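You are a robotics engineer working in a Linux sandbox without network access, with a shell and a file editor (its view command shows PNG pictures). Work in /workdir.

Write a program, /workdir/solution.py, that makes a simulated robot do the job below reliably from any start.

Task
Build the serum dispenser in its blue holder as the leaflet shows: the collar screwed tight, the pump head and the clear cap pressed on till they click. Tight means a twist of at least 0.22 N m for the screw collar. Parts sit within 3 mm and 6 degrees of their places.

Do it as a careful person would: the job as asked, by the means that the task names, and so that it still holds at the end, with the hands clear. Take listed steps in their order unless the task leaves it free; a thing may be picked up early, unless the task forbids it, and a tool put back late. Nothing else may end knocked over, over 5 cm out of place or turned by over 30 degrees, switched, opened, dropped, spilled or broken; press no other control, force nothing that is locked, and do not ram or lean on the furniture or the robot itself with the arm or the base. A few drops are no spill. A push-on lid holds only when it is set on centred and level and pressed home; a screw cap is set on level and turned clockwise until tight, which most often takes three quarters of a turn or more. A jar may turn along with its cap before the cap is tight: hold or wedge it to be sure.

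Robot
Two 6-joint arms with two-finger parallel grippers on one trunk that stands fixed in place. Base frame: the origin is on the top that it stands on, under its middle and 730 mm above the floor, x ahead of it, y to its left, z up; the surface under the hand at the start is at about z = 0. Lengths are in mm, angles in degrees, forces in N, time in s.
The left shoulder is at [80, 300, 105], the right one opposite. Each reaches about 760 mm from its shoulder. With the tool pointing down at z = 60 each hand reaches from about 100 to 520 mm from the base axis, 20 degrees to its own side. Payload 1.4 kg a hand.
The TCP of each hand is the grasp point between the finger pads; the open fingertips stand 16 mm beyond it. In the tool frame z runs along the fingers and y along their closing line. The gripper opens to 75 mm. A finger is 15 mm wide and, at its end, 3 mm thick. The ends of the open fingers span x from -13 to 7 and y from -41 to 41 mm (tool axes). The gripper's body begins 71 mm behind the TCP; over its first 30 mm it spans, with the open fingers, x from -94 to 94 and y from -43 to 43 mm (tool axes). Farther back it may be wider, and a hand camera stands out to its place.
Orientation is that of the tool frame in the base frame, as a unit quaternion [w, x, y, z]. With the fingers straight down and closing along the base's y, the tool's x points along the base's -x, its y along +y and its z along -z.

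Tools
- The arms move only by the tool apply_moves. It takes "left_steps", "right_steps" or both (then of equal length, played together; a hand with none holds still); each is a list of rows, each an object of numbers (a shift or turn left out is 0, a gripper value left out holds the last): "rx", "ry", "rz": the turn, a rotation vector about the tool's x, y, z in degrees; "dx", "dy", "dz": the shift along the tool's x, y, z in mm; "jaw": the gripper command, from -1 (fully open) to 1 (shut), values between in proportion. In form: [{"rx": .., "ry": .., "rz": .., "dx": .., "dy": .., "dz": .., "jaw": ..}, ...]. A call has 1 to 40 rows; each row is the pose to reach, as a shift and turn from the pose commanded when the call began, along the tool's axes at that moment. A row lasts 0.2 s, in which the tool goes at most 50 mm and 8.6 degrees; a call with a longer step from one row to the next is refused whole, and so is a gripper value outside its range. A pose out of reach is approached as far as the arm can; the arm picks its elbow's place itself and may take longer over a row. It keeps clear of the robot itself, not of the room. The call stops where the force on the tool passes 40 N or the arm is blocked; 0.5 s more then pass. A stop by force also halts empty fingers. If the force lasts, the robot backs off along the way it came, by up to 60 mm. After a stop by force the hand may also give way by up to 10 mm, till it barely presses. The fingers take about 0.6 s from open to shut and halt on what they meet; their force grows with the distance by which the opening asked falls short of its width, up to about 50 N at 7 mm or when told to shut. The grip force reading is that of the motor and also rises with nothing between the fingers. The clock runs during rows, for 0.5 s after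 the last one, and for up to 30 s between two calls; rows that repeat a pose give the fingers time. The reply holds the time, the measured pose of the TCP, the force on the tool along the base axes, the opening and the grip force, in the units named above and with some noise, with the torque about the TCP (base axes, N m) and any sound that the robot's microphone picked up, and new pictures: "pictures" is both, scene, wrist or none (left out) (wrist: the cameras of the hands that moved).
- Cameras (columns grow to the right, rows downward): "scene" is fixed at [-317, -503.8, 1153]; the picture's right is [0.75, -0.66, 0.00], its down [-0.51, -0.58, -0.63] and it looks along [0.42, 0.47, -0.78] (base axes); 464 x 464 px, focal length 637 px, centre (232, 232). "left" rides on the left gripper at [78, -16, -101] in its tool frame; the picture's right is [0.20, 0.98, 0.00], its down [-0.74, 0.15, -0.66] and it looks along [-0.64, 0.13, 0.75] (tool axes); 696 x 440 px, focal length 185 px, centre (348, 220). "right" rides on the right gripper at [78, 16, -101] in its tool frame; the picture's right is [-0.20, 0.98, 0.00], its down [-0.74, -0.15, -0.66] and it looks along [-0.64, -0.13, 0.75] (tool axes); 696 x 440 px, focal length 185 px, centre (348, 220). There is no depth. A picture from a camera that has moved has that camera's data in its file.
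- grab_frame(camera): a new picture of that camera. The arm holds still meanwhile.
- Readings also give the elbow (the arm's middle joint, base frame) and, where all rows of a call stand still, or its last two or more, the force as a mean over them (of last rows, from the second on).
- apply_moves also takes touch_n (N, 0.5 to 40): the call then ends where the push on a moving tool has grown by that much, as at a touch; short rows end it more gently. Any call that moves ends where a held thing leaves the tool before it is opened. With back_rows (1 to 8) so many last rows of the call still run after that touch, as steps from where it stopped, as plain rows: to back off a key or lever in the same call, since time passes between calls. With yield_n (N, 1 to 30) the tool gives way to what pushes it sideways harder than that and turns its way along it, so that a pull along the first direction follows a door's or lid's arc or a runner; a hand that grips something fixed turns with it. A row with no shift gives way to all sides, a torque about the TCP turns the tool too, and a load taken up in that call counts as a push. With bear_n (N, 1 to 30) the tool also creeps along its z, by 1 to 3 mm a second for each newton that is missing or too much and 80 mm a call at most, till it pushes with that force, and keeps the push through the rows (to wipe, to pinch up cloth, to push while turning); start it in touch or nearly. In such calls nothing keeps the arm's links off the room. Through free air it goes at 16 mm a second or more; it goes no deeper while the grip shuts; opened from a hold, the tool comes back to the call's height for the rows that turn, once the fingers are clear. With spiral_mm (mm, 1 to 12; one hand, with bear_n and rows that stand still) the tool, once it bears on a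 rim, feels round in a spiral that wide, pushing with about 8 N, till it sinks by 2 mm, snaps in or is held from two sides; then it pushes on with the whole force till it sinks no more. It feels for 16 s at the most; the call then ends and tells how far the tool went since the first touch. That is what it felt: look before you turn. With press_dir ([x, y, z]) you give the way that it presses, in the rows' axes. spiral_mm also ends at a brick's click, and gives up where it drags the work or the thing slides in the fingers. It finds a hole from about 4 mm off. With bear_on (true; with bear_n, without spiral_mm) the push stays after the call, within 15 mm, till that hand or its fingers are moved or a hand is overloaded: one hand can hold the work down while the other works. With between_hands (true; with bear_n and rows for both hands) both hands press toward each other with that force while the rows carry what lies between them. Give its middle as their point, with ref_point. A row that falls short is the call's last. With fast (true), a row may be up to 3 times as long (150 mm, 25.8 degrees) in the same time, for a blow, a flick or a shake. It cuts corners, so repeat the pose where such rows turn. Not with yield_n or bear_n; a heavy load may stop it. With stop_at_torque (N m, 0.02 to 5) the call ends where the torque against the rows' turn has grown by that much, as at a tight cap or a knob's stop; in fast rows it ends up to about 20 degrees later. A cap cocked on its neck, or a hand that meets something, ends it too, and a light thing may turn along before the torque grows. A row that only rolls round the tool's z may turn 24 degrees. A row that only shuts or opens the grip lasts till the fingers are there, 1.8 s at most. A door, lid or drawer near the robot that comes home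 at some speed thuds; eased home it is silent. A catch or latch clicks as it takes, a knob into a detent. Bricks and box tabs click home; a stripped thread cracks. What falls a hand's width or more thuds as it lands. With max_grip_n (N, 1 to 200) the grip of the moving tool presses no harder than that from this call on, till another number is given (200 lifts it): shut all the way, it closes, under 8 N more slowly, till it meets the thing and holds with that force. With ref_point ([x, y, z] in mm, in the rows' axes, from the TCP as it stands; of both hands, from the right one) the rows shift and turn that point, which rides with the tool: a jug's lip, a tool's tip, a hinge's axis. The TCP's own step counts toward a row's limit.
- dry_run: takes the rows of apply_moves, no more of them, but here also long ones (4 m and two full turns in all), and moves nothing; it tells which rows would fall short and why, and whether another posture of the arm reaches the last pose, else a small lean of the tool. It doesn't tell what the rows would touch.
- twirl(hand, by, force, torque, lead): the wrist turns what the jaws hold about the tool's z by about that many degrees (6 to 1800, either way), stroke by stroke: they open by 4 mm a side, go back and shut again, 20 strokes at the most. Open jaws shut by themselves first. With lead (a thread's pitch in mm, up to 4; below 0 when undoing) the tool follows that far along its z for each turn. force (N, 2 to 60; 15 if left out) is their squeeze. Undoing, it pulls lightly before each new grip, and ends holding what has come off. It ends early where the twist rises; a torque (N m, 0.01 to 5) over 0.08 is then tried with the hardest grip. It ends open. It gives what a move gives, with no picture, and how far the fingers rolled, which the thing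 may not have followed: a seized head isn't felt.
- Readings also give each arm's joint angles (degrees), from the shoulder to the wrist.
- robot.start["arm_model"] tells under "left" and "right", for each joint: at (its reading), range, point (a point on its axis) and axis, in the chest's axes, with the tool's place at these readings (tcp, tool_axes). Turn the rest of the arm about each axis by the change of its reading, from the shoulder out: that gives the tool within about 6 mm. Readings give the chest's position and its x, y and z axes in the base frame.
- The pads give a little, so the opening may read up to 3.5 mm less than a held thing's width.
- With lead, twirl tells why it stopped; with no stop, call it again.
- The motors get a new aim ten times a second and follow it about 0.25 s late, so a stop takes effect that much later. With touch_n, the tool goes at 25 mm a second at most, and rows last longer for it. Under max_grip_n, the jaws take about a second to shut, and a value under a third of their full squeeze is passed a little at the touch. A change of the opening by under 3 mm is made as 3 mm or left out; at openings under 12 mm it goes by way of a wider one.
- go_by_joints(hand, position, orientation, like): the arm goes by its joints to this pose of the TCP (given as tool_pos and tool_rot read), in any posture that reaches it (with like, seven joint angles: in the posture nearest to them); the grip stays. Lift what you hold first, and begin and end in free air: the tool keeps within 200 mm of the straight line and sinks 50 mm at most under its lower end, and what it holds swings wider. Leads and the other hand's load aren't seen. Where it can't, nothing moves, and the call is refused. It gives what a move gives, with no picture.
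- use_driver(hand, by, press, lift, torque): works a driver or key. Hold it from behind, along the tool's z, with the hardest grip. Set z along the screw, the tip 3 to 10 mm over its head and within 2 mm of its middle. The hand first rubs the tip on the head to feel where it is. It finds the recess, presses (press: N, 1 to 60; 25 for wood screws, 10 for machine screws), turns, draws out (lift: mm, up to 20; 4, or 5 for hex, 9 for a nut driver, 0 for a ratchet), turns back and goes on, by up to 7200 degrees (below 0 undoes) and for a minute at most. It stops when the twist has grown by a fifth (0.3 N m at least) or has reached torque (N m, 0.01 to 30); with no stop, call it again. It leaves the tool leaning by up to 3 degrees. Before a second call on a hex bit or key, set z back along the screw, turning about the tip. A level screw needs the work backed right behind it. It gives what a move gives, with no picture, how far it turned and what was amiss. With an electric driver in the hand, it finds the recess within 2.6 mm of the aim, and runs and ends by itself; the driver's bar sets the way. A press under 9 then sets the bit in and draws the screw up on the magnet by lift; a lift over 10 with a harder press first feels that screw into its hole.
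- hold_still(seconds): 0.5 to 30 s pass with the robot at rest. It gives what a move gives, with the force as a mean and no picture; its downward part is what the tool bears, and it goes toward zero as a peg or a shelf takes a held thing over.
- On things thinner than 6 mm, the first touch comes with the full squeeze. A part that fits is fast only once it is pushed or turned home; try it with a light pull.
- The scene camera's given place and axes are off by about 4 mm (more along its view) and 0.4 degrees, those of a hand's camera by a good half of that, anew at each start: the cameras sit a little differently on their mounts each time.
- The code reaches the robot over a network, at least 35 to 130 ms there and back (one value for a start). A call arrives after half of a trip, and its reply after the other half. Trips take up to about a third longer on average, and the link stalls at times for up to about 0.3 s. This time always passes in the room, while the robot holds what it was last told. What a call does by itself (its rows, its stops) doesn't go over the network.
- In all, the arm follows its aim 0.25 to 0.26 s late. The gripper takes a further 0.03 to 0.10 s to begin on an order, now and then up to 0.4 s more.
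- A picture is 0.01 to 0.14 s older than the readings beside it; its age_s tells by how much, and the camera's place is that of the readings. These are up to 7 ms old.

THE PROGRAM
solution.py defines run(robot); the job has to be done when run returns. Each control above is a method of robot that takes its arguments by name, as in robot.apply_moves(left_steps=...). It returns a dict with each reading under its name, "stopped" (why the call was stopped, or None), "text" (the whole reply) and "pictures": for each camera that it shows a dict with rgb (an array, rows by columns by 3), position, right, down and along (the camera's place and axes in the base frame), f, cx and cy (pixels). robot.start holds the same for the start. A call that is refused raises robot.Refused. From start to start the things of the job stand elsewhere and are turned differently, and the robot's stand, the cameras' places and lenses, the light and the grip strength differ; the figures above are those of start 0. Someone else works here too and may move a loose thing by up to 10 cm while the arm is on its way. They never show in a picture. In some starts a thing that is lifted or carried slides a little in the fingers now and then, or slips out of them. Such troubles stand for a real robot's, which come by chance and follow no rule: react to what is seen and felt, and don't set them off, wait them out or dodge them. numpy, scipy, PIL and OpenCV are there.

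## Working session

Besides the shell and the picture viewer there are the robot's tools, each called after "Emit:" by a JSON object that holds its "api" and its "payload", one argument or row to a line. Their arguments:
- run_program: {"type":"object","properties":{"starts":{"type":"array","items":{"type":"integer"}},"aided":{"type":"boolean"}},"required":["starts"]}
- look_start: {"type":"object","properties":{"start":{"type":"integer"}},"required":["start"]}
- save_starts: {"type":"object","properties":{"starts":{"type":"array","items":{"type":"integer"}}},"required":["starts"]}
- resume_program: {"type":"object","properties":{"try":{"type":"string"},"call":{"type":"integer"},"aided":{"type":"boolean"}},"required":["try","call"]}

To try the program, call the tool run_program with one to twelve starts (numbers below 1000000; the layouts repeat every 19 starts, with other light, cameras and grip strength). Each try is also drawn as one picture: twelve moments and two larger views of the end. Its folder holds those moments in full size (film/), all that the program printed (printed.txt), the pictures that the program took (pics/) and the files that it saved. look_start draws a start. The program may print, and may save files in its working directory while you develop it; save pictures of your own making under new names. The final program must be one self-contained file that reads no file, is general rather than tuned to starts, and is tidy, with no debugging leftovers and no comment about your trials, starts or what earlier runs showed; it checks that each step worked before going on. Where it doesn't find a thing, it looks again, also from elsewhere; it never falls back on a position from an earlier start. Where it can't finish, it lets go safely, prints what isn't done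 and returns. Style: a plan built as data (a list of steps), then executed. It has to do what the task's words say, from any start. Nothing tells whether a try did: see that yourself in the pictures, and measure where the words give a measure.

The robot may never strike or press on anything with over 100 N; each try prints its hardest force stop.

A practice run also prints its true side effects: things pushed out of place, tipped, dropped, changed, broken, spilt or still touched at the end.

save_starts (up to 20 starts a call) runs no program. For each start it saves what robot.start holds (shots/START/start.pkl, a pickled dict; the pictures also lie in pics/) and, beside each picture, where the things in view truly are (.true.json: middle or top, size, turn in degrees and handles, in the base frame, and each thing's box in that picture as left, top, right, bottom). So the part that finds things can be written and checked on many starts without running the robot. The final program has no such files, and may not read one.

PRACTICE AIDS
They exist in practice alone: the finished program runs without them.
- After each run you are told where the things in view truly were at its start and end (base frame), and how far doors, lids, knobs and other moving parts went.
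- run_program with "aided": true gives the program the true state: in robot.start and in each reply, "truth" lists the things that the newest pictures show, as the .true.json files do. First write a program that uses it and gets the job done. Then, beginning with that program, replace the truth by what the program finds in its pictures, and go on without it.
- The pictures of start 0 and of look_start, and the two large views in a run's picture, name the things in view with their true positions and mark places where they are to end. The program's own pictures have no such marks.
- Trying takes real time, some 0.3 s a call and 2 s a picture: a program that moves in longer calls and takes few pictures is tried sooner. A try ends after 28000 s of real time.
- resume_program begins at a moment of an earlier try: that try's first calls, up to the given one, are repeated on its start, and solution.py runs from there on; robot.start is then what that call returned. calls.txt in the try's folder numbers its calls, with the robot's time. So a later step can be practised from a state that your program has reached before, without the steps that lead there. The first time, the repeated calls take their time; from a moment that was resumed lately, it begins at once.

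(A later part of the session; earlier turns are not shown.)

```bash
cd /workdir; cat src/a_core.py src/b_shapes.py
```

```text
"""Builds the serum dispenser in its blue holder, part by part as the leaflet shows.

The arms' readings are off by degrees, so each arm first calibrates itself on the
holder and the parts. Every part is then found, gripped, measured in the fingers,
lined up over the stack by the hand camera, put in, and checked where it sits.
Lengths are in mm, angles in degrees, forces in N. Poses are 4 x 4 matrices.
"""
from contextlib import suppress
from dataclasses import dataclass
from functools import cache, cached_property
from itertools import combinations
from operator import itemgetter

import cv2
import numpy as np
from scipy.spatial import cKDTree
from scipy.spatial.transform import Rotation

UP = np.array([0.0, 0.0, 1.0])
inv = np.linalg.inv


class Failed(Exception):
    """A step, or one attempt at it, did not work."""


class Slipped(Failed):
    """The held part has left the fingers, or is about to."""


# ------------------------------------------------------------------ poses

def frame(axes, at):
    axes, at = np.asarray(axes, float), np.asarray(at, float)
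    pose = np.zeros(np.broadcast_shapes(axes.shape[:-2], at.shape[:-1]) + (4, 4))
    pose[..., :3, :3], pose[..., :3, 3], pose[..., 3, 3] = axes, at, 1
    return pose


def turn(vector):
    vector = np.asarray(vector, float)
    matrices = Rotation.from_rotvec(vector.reshape(-1, 3), degrees=True).as_matrix()
    return matrices.reshape(vector.shape + (3,))


def turn_of(axes):
    vectors = Rotation.from_matrix(axes.reshape(-1, 3, 3)).as_rotvec(degrees=True)
    return vectors.reshape(axes.shape[:-1])


def twist(vector):
    """The pose made of a rotation vector and a shift."""
    vector = np.asarray(vector, float)
    return frame(turn(vector[..., :3]), vector[..., 3:])


def twist_of(pose):
    return np.concatenate([turn_of(pose[..., :3, :3]), pose[..., :3, 3]], -1)


def shift(x=0.0, y=0.0, z=0.0):
    return frame(np.eye(3), np.stack(np.broadcast_arrays(x, y, z), -1))


def upright(at, yaw=0.0):
    return frame(turn(np.multiply.outer(yaw, UP)), at)


def hand_pose(at, yaw, pitch):
    """Fingers down, camera looking toward yaw, fingers leaning that way by pitch."""
    lean = frame(turn(np.multiply.outer(180.0 - np.asarray(pitch), [0, 1, 0])), np.zeros(3))
    return upright(at, yaw) @ lean


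def carry(pose, points):
    return points @ np.swapaxes(pose[..., :3, :3], -1, -2) + pose[..., None, :3, 3]


def unit(vectors):
    return vectors / np.maximum(np.linalg.norm(vectors, axis=-1, keepdims=True), 1e-9)


def bearing(vector):
    return np.degrees(np.arctan2(vector[..., 1], vector[..., 0]))


def wrap(angle, period=360.0):
    return (angle + period / 2) % period - period / 2


def tilt_of(pose):
    return float(np.degrees(np.arccos(np.clip(pose[2, 2], -1, 1))))


def grid(*axes):
    return np.stack(np.meshgrid(*axes, indexing="ij"), -1).reshape(-1, len(axes))


# ------------------------------------------------------------------ arms

JAW_SPAN = 75.0
FINGERTIP = np.array([2.0, 0, 17])                  # in the tool frame
ROWS_PER_CALL = 40
STIFFNESS = np.array([80.0, 80, 80, 10, 10, 10])    # N m a radian
SOFTNESS = 0.65                                     # N for each mm that the hand is held off its aim
SHAKE = np.array([3, -2.5, 2, -1.6, 1.2, -0.8, 0.4, 0, 0])
LINK_MASSES = np.array([1.3, 1.0, 0.8, 0.9])
CARRIED_BY_JOINT = np.array([1, 2, 3, 5])[None] >= np.arange(6)[:, None]

# How an arm may differ from its readings: usual value and spread of each kind of error.
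OFFSETS, BASE, MOUNT, SAG, PLAY = slice(0, 6), slice(6, 12), slice(12, 18), slice(18, 24), 24
USUAL_ERRORS = np.r_[np.zeros(18), 0, 0.03, 0.1, 0.17, 0.5, 0, 0.13]
ERROR_SPREAD = np.r_[[2.0] * 6, 0.8, 0.8, 0.01, 8, 8, 3, [0.25] * 3, [2.5] * 3,
                     0.01, 0.02, 0.04, 0.08, 0.3, 0.01, 0.04]


def leverage(tool, pivots, axes):
    """The joints' torques (N m) for each newton with which the fingertips push down."""
    tips = tool[..., None, :3, 3] + 10 * tool[..., None, :3, 2]
    return np.cross(axes, tips - pivots) @ -UP / 1000


class Arm:
    """One arm: its kinematics, its calibration and its moves to true poses."""

    def __init__(self, robot, side):
        self.robot, self.side = robot, side
        start = robot.start
        model = start["arm_model"][side]
        chest = frame(np.transpose(start["chest axes"]), start["chest position"])
        self.joints = [i for i, axis in enumerate(model["axis"]) if any(axis)]
        self.zero = np.array(model["at"])[self.joints]
        self.limits = np.array(model["range"])[self.joints]
        self.pivots = carry(chest, np.array(model["point"])[self.joints])
        self.axes = unit(np.array(model["axis"])[self.joints] @ chest[:3, :3].T)
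        self.tool_at_zero = chest @ frame(turn(turn_of(np.transpose(model["tool_axes"]))), model["tcp"])
        self.foot = self.pivots[0] * [1, 1, 0]
        self.outward = np.sign(self.foot[1])
        self.held, self.held_width = None, 0.0      # the shape in the fingers
        self.grip, self.middle = np.eye(4), 0.0     # its pose in the tool frame; the y at which the fingers meet
        self.errors = USUAL_ERRORS.copy()
        self.missed = []                            # the poses at which a grip has failed
        self.q, self.slack, self.push, self.opening, self.clicks = self.zero, 0.0, 0.0, JAW_SPAN, 0
        self.take(start)
        self.order, self.aim = self.q, self.pose
        self.lens = inv(self.read) @ lens_pose(start["pictures"][side])

    def chain(self, q):
        """The tool's pose and the joints' pivots and axes at joint angles q."""
        link = frame(np.eye(3), np.zeros(q.shape[:-1] + (3,)))
        pivots, axes = [], []
        for j, (pivot, axis) in enumerate(zip(self.pivots, self.axes)):
            pivots.append(link[..., :3, :3] @ pivot + link[..., :3, 3])
            axes.append(link[..., :3, :3] @ axis)
            spin = turn((q[..., j, None] - self.zero[j]) * axis)
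            link = link @ frame(spin, pivot - spin @ pivot)
        return link @ self.tool_at_zero, np.stack(pivots, -2), np.stack(axes, -2)

    def true_chain(self, q, slack=0.0, errors=None, push=0.0):
        """As chain, with joint offsets, sag, gear play and the base's error put in."""
        errors = self.errors if errors is None else errors
        tool, pivots, axes = self.chain(q)
        middles = np.stack([pivots[..., 1:3, :].mean(-2), pivots[..., 2:4, :].mean(-2),
                            pivots[..., 4, :], tool[..., :3, 3] - 90 * tool[..., :3, 2]], -2)
        levers = np.cross(middles[..., None, :, :] - pivots[..., None, :], -UP * 9.81e-3)
        torques = ((levers * axes[..., None, :]).sum(-1) * LINK_MASSES * CARRIED_BY_JOINT).sum(-1)
        bent = q + errors[..., OFFSETS] + errors[..., SAG] * (torques - push * leverage(tool, pivots, axes))
        bent[..., 0] -= errors[..., PLAY] * slack
        tool, pivots, axes = self.chain(bent)
        return shift(*self.foot) @ twist(errors[..., BASE]) @ shift(*-self.foot) @ tool, pivots, axes

    def solve(self, poses, seed=None, chain=None):
        """Joint angles for the poses, and how far inside the joints' limits they lie."""
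        chain = chain or self.true_chain
        if seed is None:
            seed = np.broadcast_to([0.0, 15, 95, 55, 90, 0], poses.shape[:-2] + (6,)).copy()
            swing = bearing(poses[..., :3, 3] - self.foot) - bearing(self.tool_at_zero[:3, 3] - self.foot)
            seed[..., 0] = self.zero[0] + swing * self.axes[0, 2]
        q = np.array(seed, float)
        for _ in range(30):
            tool, pivots, axes = chain(q)
            spin = np.radians(turn_of(poses[..., :3, :3] @ np.swapaxes(tool[..., :3, :3], -1, -2)))
            miss = np.concatenate([poses[..., :3, 3] - tool[..., :3, 3], 200 * spin], -1)
            if np.abs(miss).max() < 0.02:
                break
            rates = np.concatenate([np.cross(axes, tool[..., None, :3, 3] - pivots), 200 * axes], -1)
            normal = rates @ np.swapaxes(rates, -1, -2) + 30 * np.eye(6)
            step = np.degrees(np.linalg.solve(normal, rates @ miss[..., None]))[..., 0]
            q = q + step / np.maximum(1, np.abs(step).max(-1, keepdims=True) / 20)
        room = np.minimum(q - self.limits[:, 0], self.limits[:, 1] - q)
        room[..., 2] = np.minimum(room[..., 2], q[..., 2] - 20)
        return q, np.where(np.abs(miss).max(-1) < 0.5, room.min(-1), -90.0)

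    def take(self, reply):
        """Takes in the readings of a reply."""
        self.reply = reply
        w, x, y, z = reply[self.side + "_tool_rot"]
        self.read = frame(Rotation.from_quat([x, y, z, w]).as_matrix(), reply[self.side + "_tool_pos"])
        q = self.solve(self.read, np.array(reply[self.side + "_joint angles"])[self.joints], self.chain)[0]
        self.slack = float(np.clip(self.slack + (q[0] - self.q[0]) / USUAL_ERRORS[PLAY], -1, 1))
        self.q = q
        self.width = reply[self.side + "_gripper_width"]
        self.clicks += any(sound in str(reply.get("heard")) for sound in ("snap", "click"))
        return reply

    @property
    def pose(self):
        return self.true_chain(self.q, self.slack, push=self.push)[0]

    @property
    def mount(self):
        return self.lens @ twist(self.errors[MOUNT])

    def play(self, orders, **options):
        """Commands rows of joint angles."""
        jaw = float(np.clip(1 - 2 * self.opening / JAW_SPAN, -1, 1))
        steps = twist_of(inv(self.chain(self.order)[0]) @ self.chain(np.asarray(orders))[0])
        rows = [dict(zip(("rx", "ry", "rz", "dx", "dy", "dz"), map(float, row)), jaw=jaw) for row in steps]
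        try:
            self.take(self.robot.apply_moves(**{self.side + "_steps": rows}, **options))
        except self.robot.Refused as refusal:
            raise Failed(f"the {self.side} arm refused a move ({refusal})") from None
        self.order = orders[-1]
        stopped = self.reply["stopped"]
        if stopped:
            self.order, self.push = self.q, 0.0
            self.aim = self.pose
        if self.held and ("left the tool" in str(stopped) or self.width < self.held_width / 2):
            lost, self.held = self.held, None
            raise Slipped(f"the {lost.name} has slipped out of the fingers")
        if self.held and self.width < self.held_width - 2.5:
            self.held_width, self.grip = self.width, self.hanging_grip()
            raise Slipped(f"the {self.held.name} has slid to the fingertips")
        return stopped

    def hanging_grip(self):
        """The grip if the held part has slid down as far as it can without falling."""
        part = self.pose @ self.grip
        spare = carry(part, self.held.corners)[:, 2].max() - (self.pose @ shift(*FINGERTIP))[2, 3] - 3
        return inv(self.pose) @ shift(z=-max(spare, 0)) @ part

    def path(self, goal, speed, start=None):
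        """Eased poses to the goal, swinging round the arm's foot and keeping the hand's lean."""
        start = self.pose if start is None else start
        ends = []
        for pose in (start, goal):
            reach = pose[:3, 3] - self.foot
            yaw = bearing(pose[:3, 1]) - 90
            lean = turn(-yaw * UP) @ pose[:3, :3]
            ends.append((np.array([np.hypot(*reach[:2]), bearing(reach), reach[2],
                                   wrap(yaw - bearing(reach))]), lean))
        (first, lean), (last, last_lean) = ends
        change, bend = last - first, turn_of(lean.T @ last_lean)
        length = np.linalg.norm([change[0], np.radians(change[1]) * max(first[0], last[0]), change[2]])
        angle = max(abs(change[1] + change[3]), abs(change[3])) + np.linalg.norm(bend)
        count = int(np.ceil(1.5 * max(length / speed, angle / 7.0, 0.1)))
        share = np.arange(1, count + 1) / count
        share = (share ** 2 * (3 - 2 * share))[:, None]
        radius, swing, height, yaw = (first + share * change).T
        at = self.foot + np.c_[radius * np.cos(np.radians(swing)), radius * np.sin(np.radians(swing)), height]
        return upright(at, swing + yaw) @ frame(lean @ turn(share * bend), np.zeros(3))

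    def move(self, goal, speed=35.0):
        """Moves through free air to a true pose; speed is in mm a row."""
        if np.abs(self.order - self.q).max() > 1.5:
            self.order = self.q
        orders = self.solve(self.path(goal, speed))[0]
        orders = np.r_[orders, orders[-1:]]
        self.aim, self.push = goal, 0.0
        for first in range(0, len(orders), ROWS_PER_CALL):
            if self.play(orders[first:first + ROWS_PER_CALL]):
                raise Failed(f"the {self.side} arm was stopped on its way ({self.reply['stopped']})")
        self.expect_at(goal, 40)

    def expect_at(self, goal, within):
        if np.linalg.norm(goal[:3, 3] - self.pose[:3, 3]) > within:
            self.order, self.aim = self.q, self.pose
            raise Failed(f"the {self.side} hand fell short of its goal")

    def lean(self, goal, push=0.0, rows=1):
        """Commands a pose nearby, and so far beyond it that the soft joints push down with that force there."""
        q = self.solve(goal, self.q, lambda q: self.true_chain(q, self.slack, push=push))[0]
        change = q + np.degrees(push * leverage(*self.chain(q)) / STIFFNESS) - self.order
        self.aim, self.push = goal, push
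        rows = max(rows, int(np.abs(change).sum() / 3) + 1)
        return self.play(self.order + change * np.linspace(0, 1, rows + 1)[1:, None])

    def relax(self):
        """Takes all push and twist off what the hand touches."""
        self.lean(self.pose, rows=3)

    def nudge(self, change):
        """Shifts the aim a little, with a fading shake that frees the joints from their friction."""
        self.aim = shift(*change) @ self.aim
        slant = turn((bearing(self.aim[:3, 3] - self.foot) + 45) * UP)[:, 0]
        self.play(self.solve(shift(*np.outer(slant, SHAKE)) @ self.aim, np.tile(self.q, (len(SHAKE), 1)))[0])

    def settle(self, goal, within=0.8):
        """Nudges the arm until it rests at the goal."""
        for gain in (0, 1, 0.8, 0.6):
            miss = goal[:3, 3] - self.pose[:3, 3]
            if np.linalg.norm(miss) < within:
                break
            self.nudge(gain * miss)

    def feed(self, depth, limit, step=5.0):
        """Goes straight down, pushing the harder the more it is held up, till that depth, that push or a click."""
        line, top, clicks, push = self.aim, self.pose[2, 3], self.clicks, self.push
        for _ in range(60):
            sunk = top - self.pose[2, 3]
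            if sunk > depth - 0.7 or push >= limit or self.clicks > clicks:
                break
            wanted = min(sunk + step, depth + 1.5)
            if self.lean(shift(z=top - wanted - line[2, 3]) @ line, push, 2):
                break
            push = max(push + SOFTNESS * (self.pose[2, 3] - self.aim[2, 3] - 1), 0)

    def feel_round(self, force, width):
        """Bears down and feels in a spiral for the way in."""
        down = -UP @ self.pose[:3, :3]
        self.play([self.order] * 5, bear_n=force, spiral_mm=width, press_dir=[float(x) for x in down])
        self.order, self.aim = self.q, self.pose

    def set_jaw(self, opening, force=200, rows=4):
        self.opening = opening
        self.play([self.order] * rows, max_grip_n=force)


def lens_pose(picture):
    axes = np.c_[picture["right"], picture["down"], picture["along"]]
    return frame(turn(turn_of(axes)), picture["position"])


# ------------------------------------------------------------------ shapes

@dataclass(frozen=True)
class Section:
    """A level cut through a thing: a rectangle with rounded corners."""
    x: float
    y: float
    corner: float
    at: tuple = (0.0, 0.0)

    def distance(self, points):
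        x, y = (np.abs(points[..., i] - self.at[i]) - half + self.corner for i, half in enumerate((self.x, self.y)))
        outside = np.sqrt(np.maximum(x, 0) ** 2 + np.maximum(y, 0) ** 2)
        return outside + np.minimum(np.maximum(x, y), 0) - self.corner

    @cache
    def border(self):
        angles = np.radians(np.arange(0.5, 361))
        outward = np.c_[np.cos(angles), np.sin(angles)]
        return self.at + self.corner * outward + np.sign(outward) * [self.x - self.corner, self.y - self.corner]

    @cache
    def rim(self, z):
        """Evenly spaced points round the section at height z, with their tangents."""
        border = self.border()
        run = np.r_[0, np.cumsum(np.linalg.norm(np.diff(border, axis=0), axis=1))]
        count = int(np.clip(run[-1] / 2.5, 12, 48))
        marks = (np.arange(count)[:, None] + [0.5, 0.45, 0.55]) * run[-1] / count
        x, y = (np.interp(marks, run, side) for side in border.T)
        points = np.stack([x, y, np.full_like(x, z)], -1)
        return points[:, 0], unit(points[:, 2] - points[:, 1])

    def flanks(self, bottom, top, eye):
        """Points on the two upright lines that bound the section as the eye sees it."""
        border = self.border()
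        aside = wrap(bearing(border - eye[:2]) - bearing(-eye))
        count = int(np.clip((top - bottom) / 3, 1, 14))
        heights = bottom + (np.arange(count) + 0.5) * (top - bottom) / count
        points = np.array([[*border[i], z] for i in (aside.argmin(), aside.argmax()) for z in heights])
        return points, np.broadcast_to(UP, points.shape)


def disc(radius, at=(0.0, 0.0)):
    return Section(radius, radius, radius, at)


def square(half, corner=0.0):
    return Section(half, half, corner)


@dataclass(frozen=True)
class Shape:
    """A thing that stands on its origin."""
    name: str
    solids: tuple           # (section, bottom, top), from the foot up
    rims: tuple             # (section, height) of the edges that show
    patches: tuple          # (radius, height) of the rings where its tone shows
    tone: tuple             # the ranges of its brightness, red, blue and roughness against the table's
    bore: tuple = None      # (section, bottom) of the opening in its top
    symmetry: float = 0.0   # the turn after which it looks the same, 0 if it is round
    tilts: tuple = (90.0,)  # at which it can lie on its side

    @property
    def height(self):
        return self.solids[-1][2]

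    @property
    def radius(self):
        return max(np.linalg.norm(section.border(), axis=1).max() for section, _, _ in self.solids)

    def width_at(self, z):
        return 2 * next((section for section, _, top in self.solids if z < top), self.solids[-1][0]).y

    @cached_property
    def corners(self):
        return np.concatenate([section.rim(z)[0] for section, *ends in self.solids for z in ends])

    def resting(self, tilt):
        """Its pose on the table with its middle over the origin and its top leaning toward x by that much."""
        pose = twist([0, tilt, 0, 0, 0, 0]) @ shift(z=-self.height / 2)
        return shift(z=-carry(pose, self.corners)[:, 2].min()) @ pose

    def distance(self, points, hollow=False):
        z = points[..., 2]
        gap = np.min([np.maximum(section.distance(points), np.maximum(bottom - z, z - top))
                      for section, bottom, top in self.solids], axis=0)
        if hollow and self.bore:
            gap = np.maximum(gap, np.minimum(-self.bore[0].distance(points), z - self.bore[1]))
        return gap

    def outline(self, eye):
        curves = [section.rim(z) for section, z in self.rims]
        curves += [section.flanks(bottom, top, eye) for section, bottom, top in self.solids if top - bottom > 4]
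        return tuple(np.concatenate(part) for part in zip(*curves))


ANY = (-9.0, 9.0)
PLATE, SOCKET, BODY = Section(40.1, 48.1, 4.0), square(29, 2.5), square(19.8, 3.8)
HOLDER = Shape("holder",
               solids=((PLATE, 0, 5.4), (SOCKET, 5.4, 37.5)),
               rims=((PLATE, 0.5), (PLATE, 5.4), (SOCKET, 37.5), (square(23), 38),
                     *((disc(4, (x, y)), 6.8) for x in (-31.1, 31.1) for y in (-39.1, 39.1))),
               patches=((27, 37.5), (33, 30), (38, 5)), tone=(ANY, (-0.65, -0.12), (0.25, 0.7), ANY),
               bore=(square(23), 6), symmetry=180)
CASE = Shape("case",
             solids=((BODY, 0, 71.8), (disc(18.1), 71.8, 82)),
             rims=((BODY, 0.2), (BODY, 71.8), (disc(17.7), 81.8), (disc(16.1), 82)),
             patches=((20, 12), (20, 30), (20, 66)), tone=(ANY, (0.12, 0.5), (0.2, 0.7), ANY),
             bore=(disc(16.1), 3), symmetry=90)
CARTRIDGE = Shape("cartridge",
                  solids=((disc(14.95), 0, 88),),
                  rims=((disc(14.95), 0.9), (disc(15), 72), (disc(15), 88), (disc(8.05), 87.2)),
                  patches=((15, 15), (15, 38), (15, 60)), tone=(ANY, (0.2, 0.42), (0, 0.15), ANY),
                  bore=(disc(9), 70))
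INSERT = Shape("pump insert",
               solids=((disc(7.7), 0, 14), (disc(14.5), 14, 15.5), (disc(9), 15.5, 25.3), (disc(2.85), 25.3, 45.5)),
               rims=((disc(7.7), 0.7), (disc(14.5), 14), (disc(14.6), 15.5), (disc(8.9), 25.3),
                     (disc(2.85), 26.3), (disc(2.85), 45)),
               patches=((7.7, 5), (11.5, 15.5), (6, 25)), tone=((0.08, 0.8), (-0.03, 0.05), (-0.08, 0), ANY),
               tilts=(64.0, 111.0))
COLLAR = Shape("collar",
               solids=((disc(20.7), 0, 24), (disc(17.5), 24, 30.7)),
               rims=((disc(20.7), 0.8), (disc(20.6), 24), (disc(17.5), 30.7), (disc(9.25), 30.7)),
               patches=((20.7, 6), (20.7, 16), (14, 31)), tone=(ANY, (0.1, 0.3), (-0.8, -0.25), ANY),
               bore=(disc(9.25), 0))
SPRING = Shape("spring",
               solids=((disc(5.8), 0, 12),),
               rims=((disc(5.9), 0), (disc(6), 12), (disc(3.2), 12)),
               patches=((5, 12), (6, 8), (0, 12)), tone=(ANY, (-0.05, 0.06), (-0.1, 0.03), (0.07, 0.8)),
               bore=(disc(3.2), 0))
HEAD = Shape("pump head",
             solids=((disc(10.8), 0, 23.3), (disc(9.5), 23.3, 25)),
             rims=((disc(10.8), 0.3), (disc(10.9), 23.3), (disc(2.65), 25.2)),
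             patches=((11, 7), (11, 17), (7, 25)), tone=((-2.5, -0.5), (-0.07, 0.08), (-0.07, 0.07), ANY))
CAP = Shape("cap",
            solids=((disc(19.9), 0, 42),),
            rims=((disc(20.2), -0.1), (disc(20.2), 2.4), (disc(19.1), 42)),
            patches=((20, 12), (20, 22), (20, 32)), tone=((-0.5, 0.05), (0.025, 0.11), (0.02, 0.11), ANY))


@dataclass(eq=False)
class Thing:
    shape: Shape
    pose: np.ndarray

    @property
    def at(self):
        return self.pose[:3, 3]

    @property
    def middle(self):
        return self.at + self.pose[:3, 2] * self.shape.height / 2

    @property
    def spot(self):
        return self.middle * [1, 1, 0]

    @property
    def lies(self):
        return tilt_of(self.pose) > 30

    @property
    def symmetry(self):
        return 360.0 if self.lies else self.shape.symmetry

    def distance(self, points, hollow=False):
        return self.shape.distance((points - self.at) @ self.pose[:3, :3], hollow)

    def moved(self, motion):
        return Thing(self.shape, motion @ self.pose)
```

```bash
cd /workdir; cat src/c_vision.py src/d_calib.py src/e_bench.py
```

```text
# ------------------------------------------------------------------ pictures

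# The hand in its tool frame. A finger is given from its inner face outward: (x, thickness, z).
FINGER = np.array([(x, y, z) for z, far, near, thick in ((16.5, -2, 7, 3), (8, -10, 8, 4), (0, -18, 8, 8),
                                                       (-20, -38, 8, 12), (-40, -65, 8, 25), (-60, -90, 8, 33))
                   for x in (far, near) for y in (0, thick)], float)
PALM = grid([-100, 10], [-52, 52], [-58, -105])
SIGHT_STEPS = np.geomspace(0.8, 160, 56)
EDGE_NOISE = 0.3


class View:
    """One picture of a hand camera, and where it was taken."""

    def __init__(self, arm, picture):
        self.arm, self.slack, self.push, self.width = arm, arm.slack, arm.push, arm.width
        self.q = arm.solve(lens_pose(picture) @ inv(arm.lens), arm.q, arm.chain)[0]
        self.rgb, self.focal = picture["rgb"], picture["f"]
        self.centre = np.array([picture["cx"], picture["cy"]])
        self.locate()

    def locate(self):
        self.tool = self.arm.true_chain(self.q, self.slack, push=self.push)[0]
        self.camera = self.tool @ self.arm.mount
        self.__dict__.pop("hidden", None)

    @property
    def eye(self):
        return self.camera[:3, 3]

    def pixels(self, points):
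        local = (points - self.eye) @ self.camera[:3, :3]
        return self.centre + self.focal * local[..., :2] / np.maximum(local[..., 2:], 1.0)

    def rays(self, pixels):
        slopes = (pixels - self.centre) / self.focal
        return unit(np.concatenate([slopes, np.ones_like(slopes[..., :1])], -1) @ self.camera[:3, :3].T)

    @cached_property
    def hidden(self):
        """1 where the hand itself fills the picture, and along its margin."""
        mask = np.zeros(self.rgb.shape[:2], np.uint8)
        for corners in [PALM] + [(FINGER + [0, self.width / 2, 0]) * [1, side, 1] for side in (-1, 1)]:
            hull = cv2.convexHull(self.pixels(carry(self.tool, corners)).astype(np.int32))
            cv2.fillConvexPoly(mask, hull, 1)
        mask[[0, -1]] = mask[:, [0, -1]] = 1
        return cv2.dilate(mask, np.ones((5, 5), np.uint8))

    def shows(self, points):
        return sample(self.hidden, self.pixels(points), cv2.INTER_NEAREST) == 0

    @cached_property
    def tones(self):
        """Brightness, red, blue and roughness of each pixel, against those of the table."""
        logs = np.log(cv2.GaussianBlur(self.rgb, (0, 0), 0.7).astype(np.float32) + 12)
        light, hue = logs.mean(2), logs[..., ::2] - logs[..., 1:2]
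        ground = grid(np.arange(0, 450, 10.0), self.eye[1] + np.arange(-400, 400, 10.0), [0.0])
        greys = sample(hue, self.pixels(ground[self.shows(ground)]))
        greys = np.r_[greys[np.linalg.norm(greys, axis=1) < 0.2], np.zeros((10, 2))]
        around = np.log(cv2.medianBlur(self.rgb.mean(2).astype(np.uint8), 61).astype(np.float32) + 12)
        rough = np.sqrt(cv2.GaussianBlur((light - cv2.GaussianBlur(light, (0, 0), 2)) ** 2, (0, 0), 1.2))
        return np.dstack([light - around, hue - np.median(greys, axis=0), rough]).astype(np.float16)

    def likeness(self, tone):
        """From 0 to 1 for each pixel: how well it has that tone."""
        low, high = np.float32(tone).T
        off = np.square(np.square(np.square((2 * self.tones - low - high) / (high - low))))
        return np.exp2(-off @ np.ones(4, np.float32))

    def grain(self, blur):
        """The direction of the edges as a doubled angle, fading out where there are none."""
        image = cv2.GaussianBlur(self.rgb.astype(np.float32), (0, 0), 0.6)
        dx, dy = (cv2.Sobel(image, -1, *order, scale=1 / 8) for order in ((1, 0), (0, 1)))
        parts = np.stack([dx * dx - dy * dy, 2 * dx * dy, dx * dx + dy * dy], -1).sum(2)
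        parts = parts[..., :2] / (parts[..., 2:] + 25)
        return cv2.GaussianBlur(parts, (0, 0), blur)

    def edges(self, pixels, normals, reach):
        """How far along each normal the likeliest edge lies, and how clear it is."""
        steps = np.arange(-reach - 1, reach + 1.01, 0.25)
        along = normals[:, None, ::-1] * [1, -1]
        line = pixels[:, None] + steps[:, None] * normals[:, None]
        image = self.rgb.astype(np.float32)
        strip = np.mean([sample(image, line + k * along, cv2.INTER_CUBIC) for k in (-1, 0, 1)], axis=0)
        rise = np.linalg.norm(strip[:, 6:] - strip[:, :-6], axis=2)
        before, here, after, steps = rise[:, :-2], rise[:, 1:-1], rise[:, 2:], steps[4:-4]
        peaks = here * ((here > before) & (here >= after))
        best = np.arange(len(peaks)), (np.sqrt(peaks) * np.exp(-(steps / reach) ** 2)).argmax(1)
        bend = np.minimum(before - 2 * here + after, -1e-6)[best]
        offsets = steps[best[1]] + 0.25 * np.clip((before - after)[best] / (2 * bend), -1, 1)
        return offsets, np.clip((peaks[best] - 5) / 20, 0, 1)

    def trace(self, thing, others=()):
        """The points of a thing's outline that can be seen from here, and their normals in the picture."""
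        points, tangents = thing.shape.outline((self.eye - thing.at) @ thing.pose[:3, :3])
        points, tangents = carry(thing.pose, points), tangents @ thing.pose[:3, :3].T
        seen = self.shows(points)
        sight = points[:, None] + unit(self.eye - points)[:, None] * SIGHT_STEPS[:, None]
        seen &= thing.distance(sight, hollow=True).min(1) > -0.2
        for other in others:
            if other is not thing and np.linalg.norm(other.middle - sight, axis=-1).min() < other.shape.height + 40:
                seen &= other.distance(sight[:, 4:], hollow=True).min(1) > 0.2
        points, tangents = points[seen], tangents[seen]
        return points, unit(self.pixels(points + 0.2 * tangents) - self.pixels(points))[:, ::-1] * [1, -1]


def sample(image, pixels, method=cv2.INTER_LINEAR):
    flat = np.clip(pixels - 0.5, -9, 9999).reshape(-1, 2).astype(np.float32)
    rows = np.resize(flat, (len(flat) // 1024 + 1, 1024, 2))
    values = cv2.remap(image, rows, None, method, borderMode=cv2.BORDER_REPLICATE)
    return values.reshape((-1,) + image.shape[2:])[:len(flat)].reshape(pixels.shape[:-1] + image.shape[2:])


def agreement(view, grain, outlines, normals):
    """For each outline, how well the picture's edges run along it, summed over its points."""
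    doubled = np.c_[normals[:, 0] ** 2 - normals[:, 1] ** 2, 2 * normals[:, 0] * normals[:, 1]]
    return np.tensordot(sample(grain, view.pixels(outlines)), doubled)


@dataclass
class Fit:
    motion: np.ndarray      # carries the things from where they were thought to be to where they are seen
    evidence: np.ndarray    # rows of (weights, miss): what the edges alone say of a further twist of the pivot
    match: float            # the share of the outline that lies on an edge
    count: int              # the number of outline points in sight


def fit(views, things, pivot, spread, others=(), reaches=(3, 2, 1.5, 1.2, 1.2)):
    """Moves things as one body till their outlines lie on the pictures' edges.

    The body may turn about and shift along the pivot's axes by about spread.
    """
    spread, change = np.maximum(spread, 1e-4), np.zeros(6)
    for reach in reaches:
        at = pivot @ twist(change)
        body = [thing.moved(at @ inv(pivot)) for thing in things]
        rows, hits = [np.zeros((7, 7))], [np.zeros(0)]
        for view in views:
            for thing in body:
                points, normals = view.trace(thing, body + [other for other in others if other not in things])
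                if not len(points):
                    continue
                pixels = view.pixels(points)
                offsets, clear = view.edges(pixels, normals, reach)
                rates = np.stack([((view.pixels(points + 0.1 * axis) - pixels) * normals).sum(1) / 0.1
                                  for axis in at[:3, :3].T], -1)
                turns = np.radians(np.cross(carry(inv(at), points), rates))
                trust = clear / (1 + (3 * offsets / reach) ** 2) * min(1, 25 / len(points))
                rows.append(np.c_[turns, rates, offsets] * np.sqrt(trust)[:, None] / EDGE_NOISE)
                hits.append(np.minimum(2 * clear, 1) * np.exp(-(offsets / 0.7) ** 4))
        evidence = np.linalg.qr(np.concatenate(rows), mode="r")[:6]
        step = np.linalg.lstsq(np.r_[evidence[:, :6], np.diag(1 / spread)], np.r_[evidence[:, 6], -change / spread])[0]
        change = change + step
    evidence[:, 6] -= evidence[:, :6] @ step
    hits = np.concatenate(hits)
    return Fit(pivot @ twist(change) @ inv(pivot), evidence, hits.sum() / max(len(hits), 1), len(hits))


def fit_on_table(views, thing, others, spread):
    """Slides a thing over the table onto the pictures' edges; gives it as moved, and the fit."""
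    seen = fit(views, [thing], shift(*thing.spot), [0, 0, 4 if thing.symmetry else 0, spread, spread, 0], others)
    return thing.moved(seen.motion), seen


def search(views, thing, span, step, others=(), yaws=(0.0,), blur=1.2):
    """The level shift within span, and the turn, at which a thing's outline agrees best with the pictures."""
    marks = np.arange(-span, span + step / 2, step)
    shifts = grid(marks, marks, [0.0])
    grains = [view.grain(blur) for view in views]
    best = (-1.0, thing)
    for yaw in yaws:
        turned = thing.moved(upright(thing.spot, yaw) @ shift(*-thing.spot))
        total, count = np.zeros(len(shifts)), 10
        for view, grain in zip(views, grains):
            points, normals = view.trace(turned, [other for other in others if other is not thing])
            total += agreement(view, grain, points + shifts[:, None], normals)
            count += len(points)
        if total.max() / count > best[0]:
            best = (total.max() / count, turned.moved(shift(*shifts[total.argmax()])))
    return best


def clarity(views, thing, others):
    """How well a thing's outline agrees with the pictures' edges where it is, up to 1."""
    return search(views, thing, 0, 1, others, blur=0.5)[0]


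def tone_scores(views, shape, poses):
    """For each pose of a shape, how much the pictures show its tone there and not beside it."""
    inside = [(r * np.cos(a), r * np.sin(a), z) for r, z in shape.patches for a in (-0.8, 0, 0.8)]
    wide, height = max(4 + 1.2 * shape.radius, 15), shape.height
    beside = [(0, side * wide, height * share) for side in (-1, 1) for share in (0.25, 0.75)]
    from_top, from_foot = (inside + beside + [(side, 0, 0), (-side, 0, height)] for side in (wide, -wide))
    middles = poses[..., :3, 3] + height / 2 * poses[..., :3, 2]
    total, weight = np.zeros(poses.shape[:-2]), np.full(poses.shape[:-2], 0.3)
    for view in views:
        seen = view.shows(middles)
        away = np.einsum("ni,nij->nj", view.eye - middles[seen], poses[seen][:, :3, :3])
        marks = np.where(away[:, 2, None, None] > 0, from_top, from_foot)
        points = carry(poses[seen] @ upright(np.zeros(3), bearing(away)), marks)
        likeness, shown = sample(view.likeness(shape.tone), view.pixels(points)), view.shows(points)
        trust = shown.mean(1) ** 2 * np.minimum(1, (240 / np.linalg.norm(away, axis=1)) ** 2)
        total[seen] += trust * (likeness[:, :len(inside)].mean(1) - likeness[:, len(inside):].mean(1))
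        weight[seen] += trust
    return total / weight


def best_spots(scores, spots, apart, count):
    """The spots at the highest peaks of the scores."""
    scores = scores.copy()
    for _ in range(count):
        best = scores.argmax()
        if scores[best] < 0.1:
            break
        yield spots[best]
        scores[np.linalg.norm(spots - spots[best], axis=1) < apart] = 0


def sharpest(views, thing, count):
    """The views in which a thing looks largest."""
    shown = [view for view in views if view.shows(thing.middle) and np.linalg.norm(view.eye - thing.at) < 480]
    return sorted(shown, key=lambda view: (thing.at - view.eye) @ view.camera[:3, 2])[:count]


def candidates(views, shape, tilt, spots, others):
    """Things of that shape that may rest at that tilt on the spots, each with its score."""
    model = Thing(shape, shape.resting(tilt))
    yaws = np.arange(0, 360 if model.lies else 1, 30.0)
    tones = np.max([tone_scores(views, shape, upright(spots, yaw) @ model.pose) for yaw in yaws], axis=0)
    span = max(6, shape.height / 3 * model.lies)
    for spot in best_spots(tones, spots, shape.radius + span, 3 if model.lies else 8):
        thing = model.moved(shift(*spot))
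        near = sharpest(views, thing, 6)
        thing = search(near, thing, span, 1.5, others, np.arange(0, model.symmetry or 1, 7.5))[1]
        thing = fit_on_table(near, thing, others, 3)[0]
        yield max(tone_scores(near, shape, thing.pose[None])[0], 0) * clarity(near, thing, others), thing


def find(views, shape, tilts, spots, others):
    """The score of the likeliest thing of that shape, and that thing; one that lies has to show more clearly."""
    found = [(score * (0.7 if tilt else 1), thing) for tilt in tilts
             for score, thing in candidates(views, shape, tilt, spots, others)]
    return max(found, key=itemgetter(0), default=(0.0, None))


def point_cloud(views):
    """Points on whatever has a pattern, each met by rays from several pictures."""
    sift, marks, points = cv2.SIFT_create(1000, 3, 0.015), [], [np.zeros((0, 3))]
    for view in views:
        keys, looks = sift.detectAndCompute(cv2.cvtColor(view.rgb, cv2.COLOR_RGB2GRAY), 1 - view.hidden)
        if len(keys) > 10:
            rays = view.rays(np.array([key.pt for key in keys]) + 0.25).astype(np.float32)
            marks.append((view.eye.astype(np.float32), rays, np.sqrt(looks / looks.sum(1, keepdims=True))))
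    for (eye, rays, looks), (eye2, rays2, looks2) in combinations(marks, 2):
        base = eye2 - eye
        alike = looks @ looks2.T * (np.abs(unit(np.cross(rays, base)) @ rays2.T) < 0.005)
        best, first = alike.argmax(1), alike.max(1)
        alike[np.arange(len(best)), best] = 0
        normal = np.cross(rays, rays2[best])
        depths = [(np.cross(base, ray) * normal).sum(1) / ((normal ** 2).sum(1) + 1e-9) for ray in (rays2[best], rays)]
        good = (first > 0.87) & (1 - first < 0.6 * (1 - alike.max(1))) & (np.linalg.norm(normal, axis=1) > 0.12)
        good &= (np.min(depths, 0) > 140) & (np.max(depths, 0) < 650)
        met = (eye + rays * depths[0][:, None])[good]
        points.append(np.delete(met, cKDTree(met).query_pairs(8, output_type="ndarray")[:, 1], axis=0))
    points = np.concatenate(points)
    return points[cKDTree(points).query_ball_point(points, 4, return_length=True) >= 3]


def leaning_board(points):
    """Points all over the largest leaning face in the cloud, blank parts included."""
    points = points[(points[:, 2] > 25) & (points[:, 2] < 300)]
    normals = turn(np.outer(np.arange(-60, 61, 1.5), UP))[:, None] @ turn(np.outer(np.arange(10, 40, 1.5), [0, 1, 0]))
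    normals = normals[..., 0].reshape(-1, 3)
    counts = np.array([np.histogram(points @ normal, np.arange(-200, 900, 6))[0] for normal in normals])
    if counts.max() < 20:
        return np.zeros((0, 3))
    which, layer = np.unravel_index(counts.argmax(), counts.shape)
    normal, depth = normals[which], -197 + 6 * layer
    across = unit(np.cross(UP, normal))
    upward = np.cross(normal, across)
    ends = np.percentile(points[np.abs(points @ normal - depth) < 5] @ across, [1, 99])
    face = grid(np.arange(ends[0] - 50, ends[1] + 50, 8), np.arange(-600, 900, 8)) @ [across, upward]
    face += (depth - 4) * normal
    return face[(face[:, 2] > 0) & (face[:, 2] < 280)]


# ------------------------------------------------------------------ calibration

VIEW_SCATTER = np.array([0.1, 0.1, 0.1, 0.3, 0.3, 0.3])


@dataclass
class Sighting:
    """A thing that stands on the table, as one picture shows it."""
    view: View
    thing: Thing
    seen: np.ndarray        # its pose in the camera's frame
    evidence: np.ndarray


def sight(view, thing, guess=None, others=(), reaches=(2, 1.5, 1.2, 1.2)):
    """A sighting of the thing near its known pose, or near the guess, if its outline is there."""
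    guess = guess or thing
    spread = [2, 2, 2 if guess.shape.symmetry else 0, 4, 4, 4]
    found = fit([view], [guess], guess.pose, spread, [other for other in others if other is not thing], reaches)
    if found.count < 25 or found.match < 0.45:
        return None
    scatter = found.evidence[:, :6] * VIEW_SCATTER
    evidence = np.linalg.solve(np.linalg.cholesky(np.eye(6) + scatter @ scatter.T), found.evidence)
    return Sighting(view, thing, inv(view.camera) @ found.motion @ guess.pose, evidence)


def adjust(sightings, rounds=4, tolerance=3.0):
    """Finds the arms' errors and the things' places that explain all sightings best."""
    arms = list(dict.fromkeys(s.view.arm for s in sightings))
    things = list(dict.fromkeys(s.thing for s in sightings))
    size, split = len(ERROR_SPREAD), len(ERROR_SPREAD) * len(arms)
    state = np.concatenate([(arm.errors - USUAL_ERRORS) / ERROR_SPREAD for arm in arms] + [np.zeros(3 * len(things))])
    pull = np.r_[np.ones(split), np.ravel([(0.01, 0.01, 0.01 if t.shape.symmetry else 100) for t in things])]
    evidence = np.array([s.evidence for s in sightings])
    unseen = inv([s.seen for s in sightings])

    def unpack(states):
        errors = USUAL_ERRORS + ERROR_SPREAD * states[:, :split].reshape(len(states), -1, size)
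        moves = states[:, split:].reshape(len(states), -1, 3)
        return errors, np.array([t.pose for t in things]) @ upright(moves * [1, 1, 0], moves[..., 2])

    def misses(states):
        errors, poses = unpack(states)
        cameras = np.zeros((len(states), len(sightings), 4, 4))
        for i, arm in enumerate(arms):
            own = [k for k, s in enumerate(sightings) if s.view.arm is arm]
            q, slack = (np.array([getattr(sightings[k].view, key) for k in own]) for key in ("q", "slack"))
            tools = arm.true_chain(q, slack, errors[:, i, None])[0]
            cameras[:, own] = tools @ arm.lens @ twist(errors[:, i, None, MOUNT])
        gaps = twist_of(unseen @ inv(cameras) @ poses[:, [things.index(s.thing) for s in sightings]])
        return (evidence[..., :6] @ gaps[..., None])[..., 0] - evidence[..., 6]

    for left in range(rounds, 0, -1):
        miss = misses(state + 1e-3 * np.eye(len(state) + 1, len(state), -1))
        trust = 1 / np.sqrt(1 + (miss[0] ** 2).sum(1, keepdims=True) / (tolerance * 1.5 ** (left - 1)) ** 2)
        rates = ((miss[1:] - miss[0]) * trust).reshape(len(state), -1).T / 1e-3
        state -= np.linalg.lstsq(np.r_[rates, np.diag(pull)], np.r_[(miss[0] * trust).ravel(), pull * state])[0]
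    errors, poses = unpack(state[None])
    for arm, found in zip(arms, errors[0]):
        arm.errors = found
    for thing, found in zip(things, poses[0]):
        thing.pose = found
    return np.linalg.norm(misses(np.r_[state[:split], np.zeros(3 * len(things))][None])[0], axis=1)


# ------------------------------------------------------------------ the bench

SWEEP = (35, 0, -35, -65)       # bearings of the first look round, counted away from the other arm
# Where to look at a place from: ahead of it, beside it, height, the hand's yaw and its pitch.
VIEWPOINTS = ((-20, -120, 135, -30, 10), (-40, -90, 140, 45, 15), (-90, 0, 135, 0, 35), (0, 0, 130, 0, 10),
              (40, 0, 200, 0, 30), (-40, 90, 140, -45, 15), (-20, 120, 135, 30, 10))
HOLDER_REACH = 540.0
SURE_SCORE, LEAST_SCORE = 0.17, 0.1
TABLE_TONE = ((-0.25, 0.25), (-0.06, 0.06), (-0.06, 0.06), (-0.06, 0.06))
TRUNK = Shape("trunk", ((disc(55), 0, 65), (disc(28), 65, 600)), (), (), ())
SHOULDER = Shape("shoulder", ((disc(72), 0, 150),), (), (), ())


def spots_round(middle, radius, step):
    marks = np.arange(-radius, radius + 1.0, step)
    spots = grid(marks, marks, [0.0])
    spots = spots[np.linalg.norm(spots, axis=1) <= radius] + middle * [1, 1, 0]
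    return spots[spots[:, 0] > 10]


def ring_pose(arm, swing):
    """A pose high up and close to the arm's foot, clear of all that stands on the table."""
    return hand_pose(arm.foot + turn(swing * UP) @ [205, 0, 180], swing, 10)


def viewpoints(arm, middle):
    """The poses within the arm's reach from which to look at a place from several sides."""
    swing = bearing(middle - arm.foot)
    for ahead, beside, height, yaw, pitch in VIEWPOINTS:
        poses = hand_pose(middle + turn(swing * UP) @ [ahead, beside, height], swing + yaw, pitch + np.arange(0, 25, 8))
        eyes = (poses @ arm.mount)[:, :3, 3]
        good = (arm.solve(poses)[1] > 4) & (np.hypot(*(eyes - arm.foot)[:, :2].T) > 90) & (eyes[:, 2] > 125)
        if good.any():
            yield poses[good.argmax()]


class Bench:
    """What is known of the table: the holder, the stack in it, the loose parts and what else is in the way."""

    def __init__(self, robot):
        self.robot = robot
        self.arms = [Arm(robot, side) for side in ("left", "right")]
        self.views = [View(arm, robot.start["pictures"][arm.side]) for arm in self.arms]
        self.sightings, self.stack, self.loose = [], [], {}
        self.holder, self.clutter, self.clutter_girth = None, None, None
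        self.frame = [Thing(TRUNK, np.eye(4))] + [Thing(SHOULDER, shift(*arm.foot)) for arm in self.arms]

    @property
    def things(self):
        return [self.holder, *self.stack, *self.loose.values()]

    @property
    def workers(self):
        return [arm for arm in self.arms if np.linalg.norm(self.holder.at - arm.foot) < HOLDER_REACH]

    def look(self, arm):
        return View(arm, self.robot.grab_frame(camera=arm.side)["pictures"][arm.side])

    def sweep(self, swings):
        for arm in self.arms:
            arm.move(ring_pose(arm, bearing(arm.pose[:3, 3] - arm.foot)))
        for arm in self.arms:
            for swing in swings:
                arm.move(ring_pose(arm, swing * arm.outward))
                self.views.append(self.look(arm))
            arm.move(ring_pose(arm, 25 * arm.outward))

    def spot_holder(self, view, spots, yaws):
        """The holder as one picture shows it, to a camera that is not yet calibrated."""
        for spot in best_spots(tone_scores([view], HOLDER, upright(spots)), spots, 60, 3):
            score, guess = search([view], Thing(HOLDER, upright(spot)), 18, 3, yaws=yaws, blur=1.8)
            sighting = sight(view, self.holder, guess, reaches=(5, 4, 3, 2, 1.5, 1.2, 1.2))
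            if score > 0.3 and sighting:
                return sighting
        return None

    def find_holder(self):
        for swings in (SWEEP, (80, 55, 15, -15, -50, -80)):
            self.sweep(swings)
            seen = [self.spot_holder(view, spots_round(view.eye, 480, 6), np.arange(-90, 90, 6.0))
                    for view in self.views]
            poses = np.array([s.view.camera @ s.seen for s in seen if s]).reshape(-1, 4, 4)
            votes = (np.linalg.norm(poses[:, None, :3, 3] - poses[:, :3, 3], axis=2) < 60).sum(1)
            if len(poses) and votes.max() >= 2:
                best = poses[votes.argmax()]
                self.holder = Thing(HOLDER, upright(best[:3, 3] * [1, 1, 0], bearing(best[:3, 0])))
                return
        raise Failed("the blue holder was not found")

    def circle_holder(self, arm):
        for pose in viewpoints(arm, self.holder.at):
            arm.move(pose)
            self.views.append(self.look(arm))
        arm.move(ring_pose(arm, 25 * arm.outward))

    def calibrate(self, rounds=3):
        """Adjusts arms and places to the sightings; the stack goes with the holder."""
        before = self.holder.pose
        adjust(self.sightings, rounds)
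        for thing in self.stack:
            thing.pose = self.holder.pose @ inv(before) @ thing.pose
        for view in self.views:
            view.locate()

    def sight_all(self, views, things):
        seen = (sight(view, thing, others=self.things) for view in views for thing in things
                if np.linalg.norm(view.eye - thing.at) < 420)
        return [sighting for sighting in seen if sighting]

    def free_spots(self, middle, radius):
        spots = spots_round(middle, radius, 3)
        return spots[np.min([thing.distance(spots + UP) for thing in self.things], axis=0) > 3]

    def bare_spots(self, thing):
        """A few spots round the holder, best near a thing, where the table is bare and has room for it."""
        spots = spots_round(self.holder.at, 240, 15)
        patches = spots[:, None] + grid([-25, 0, 25], [-25, 0, 25], [0])
        shown = np.array([view.shows(patches) & (np.linalg.norm(view.eye - patches, axis=2) < 450)
                          for view in self.views])
        alike = np.array([sample(view.likeness(TABLE_TONE), view.pixels(patches)) for view in self.views])
        bare = ((alike * shown).sum(0) / (shown.sum(0) + 1)).min(1) > 0.45
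        gaps = [other.distance(spots + 5 * UP) for other in self.things + self.frame if other is not thing]
        room = np.min([*gaps, self.clutter.query(spots + 20 * UP)[0]], axis=0) - thing.shape.height / 2
        scores = bare * (np.minimum(room, 60) - 5) / (1 + np.linalg.norm(spots - thing.spot, axis=1) / 200)
        return np.array([*best_spots(scores, spots, 70, 6)]).reshape(-1, 3)

    def survey(self, shapes):
        """Finds the holder, calibrates the arms on it, then finds the parts and maps what else stands there."""
        self.find_holder()
        for arm in self.workers:
            self.circle_holder(arm)
        self.views = [view for view in self.views if view.arm in self.workers]
        yaws = bearing(self.holder.pose[:3, 0]) + np.arange(-12, 13, 3.0)
        seen = (self.spot_holder(view, spots_round(self.holder.at, 75, 4), yaws) for view in self.views)
        self.sightings = [sighting for sighting in seen if sighting]
        for rounds in (8, 4, 4):
            if len(self.sightings) < 4:
                raise Failed("the holder was not seen well enough to calibrate the arms")
            self.calibrate(rounds)
            self.sightings = self.sight_all(self.views, [self.holder])
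        for shape in shapes:
            score, found = find(self.views, shape, [0], self.free_spots(self.holder.at, 380), self.things)
            if score > SURE_SCORE:
                self.loose[shape] = found
        for _ in range(2):
            self.sightings = self.sight_all(self.views, self.things)
            self.calibrate()
        self.map_clutter()

    def map_clutter(self):
        """Keeps the leaflet's face, and a column under every other point that belongs to no part."""
        cloud = point_cloud(self.views)
        cloud = cloud[(cloud[:, 2] > 8) & (np.min([t.distance(cloud) for t in self.things + self.frame], axis=0) > 12)]
        board = leaning_board(cloud)
        rest = cloud[(cKDTree(board).query(cloud)[0] > 20) & (cloud[:, 2] < 170)]
        rest = rest[cKDTree(rest).query_ball_point(rest, 35, return_length=True) >= 6]
        columns = np.concatenate([rest * [1, 1, share] for share in (0.2, 0.4, 0.6, 0.8, 1)])
        self.clutter = cKDTree(np.r_[board, columns, [[0, 0, -999]]])
        self.clutter_girth = np.r_[np.zeros(len(board)), np.tile(2 + 0.3 * rest[:, 2], 5), 0]
```

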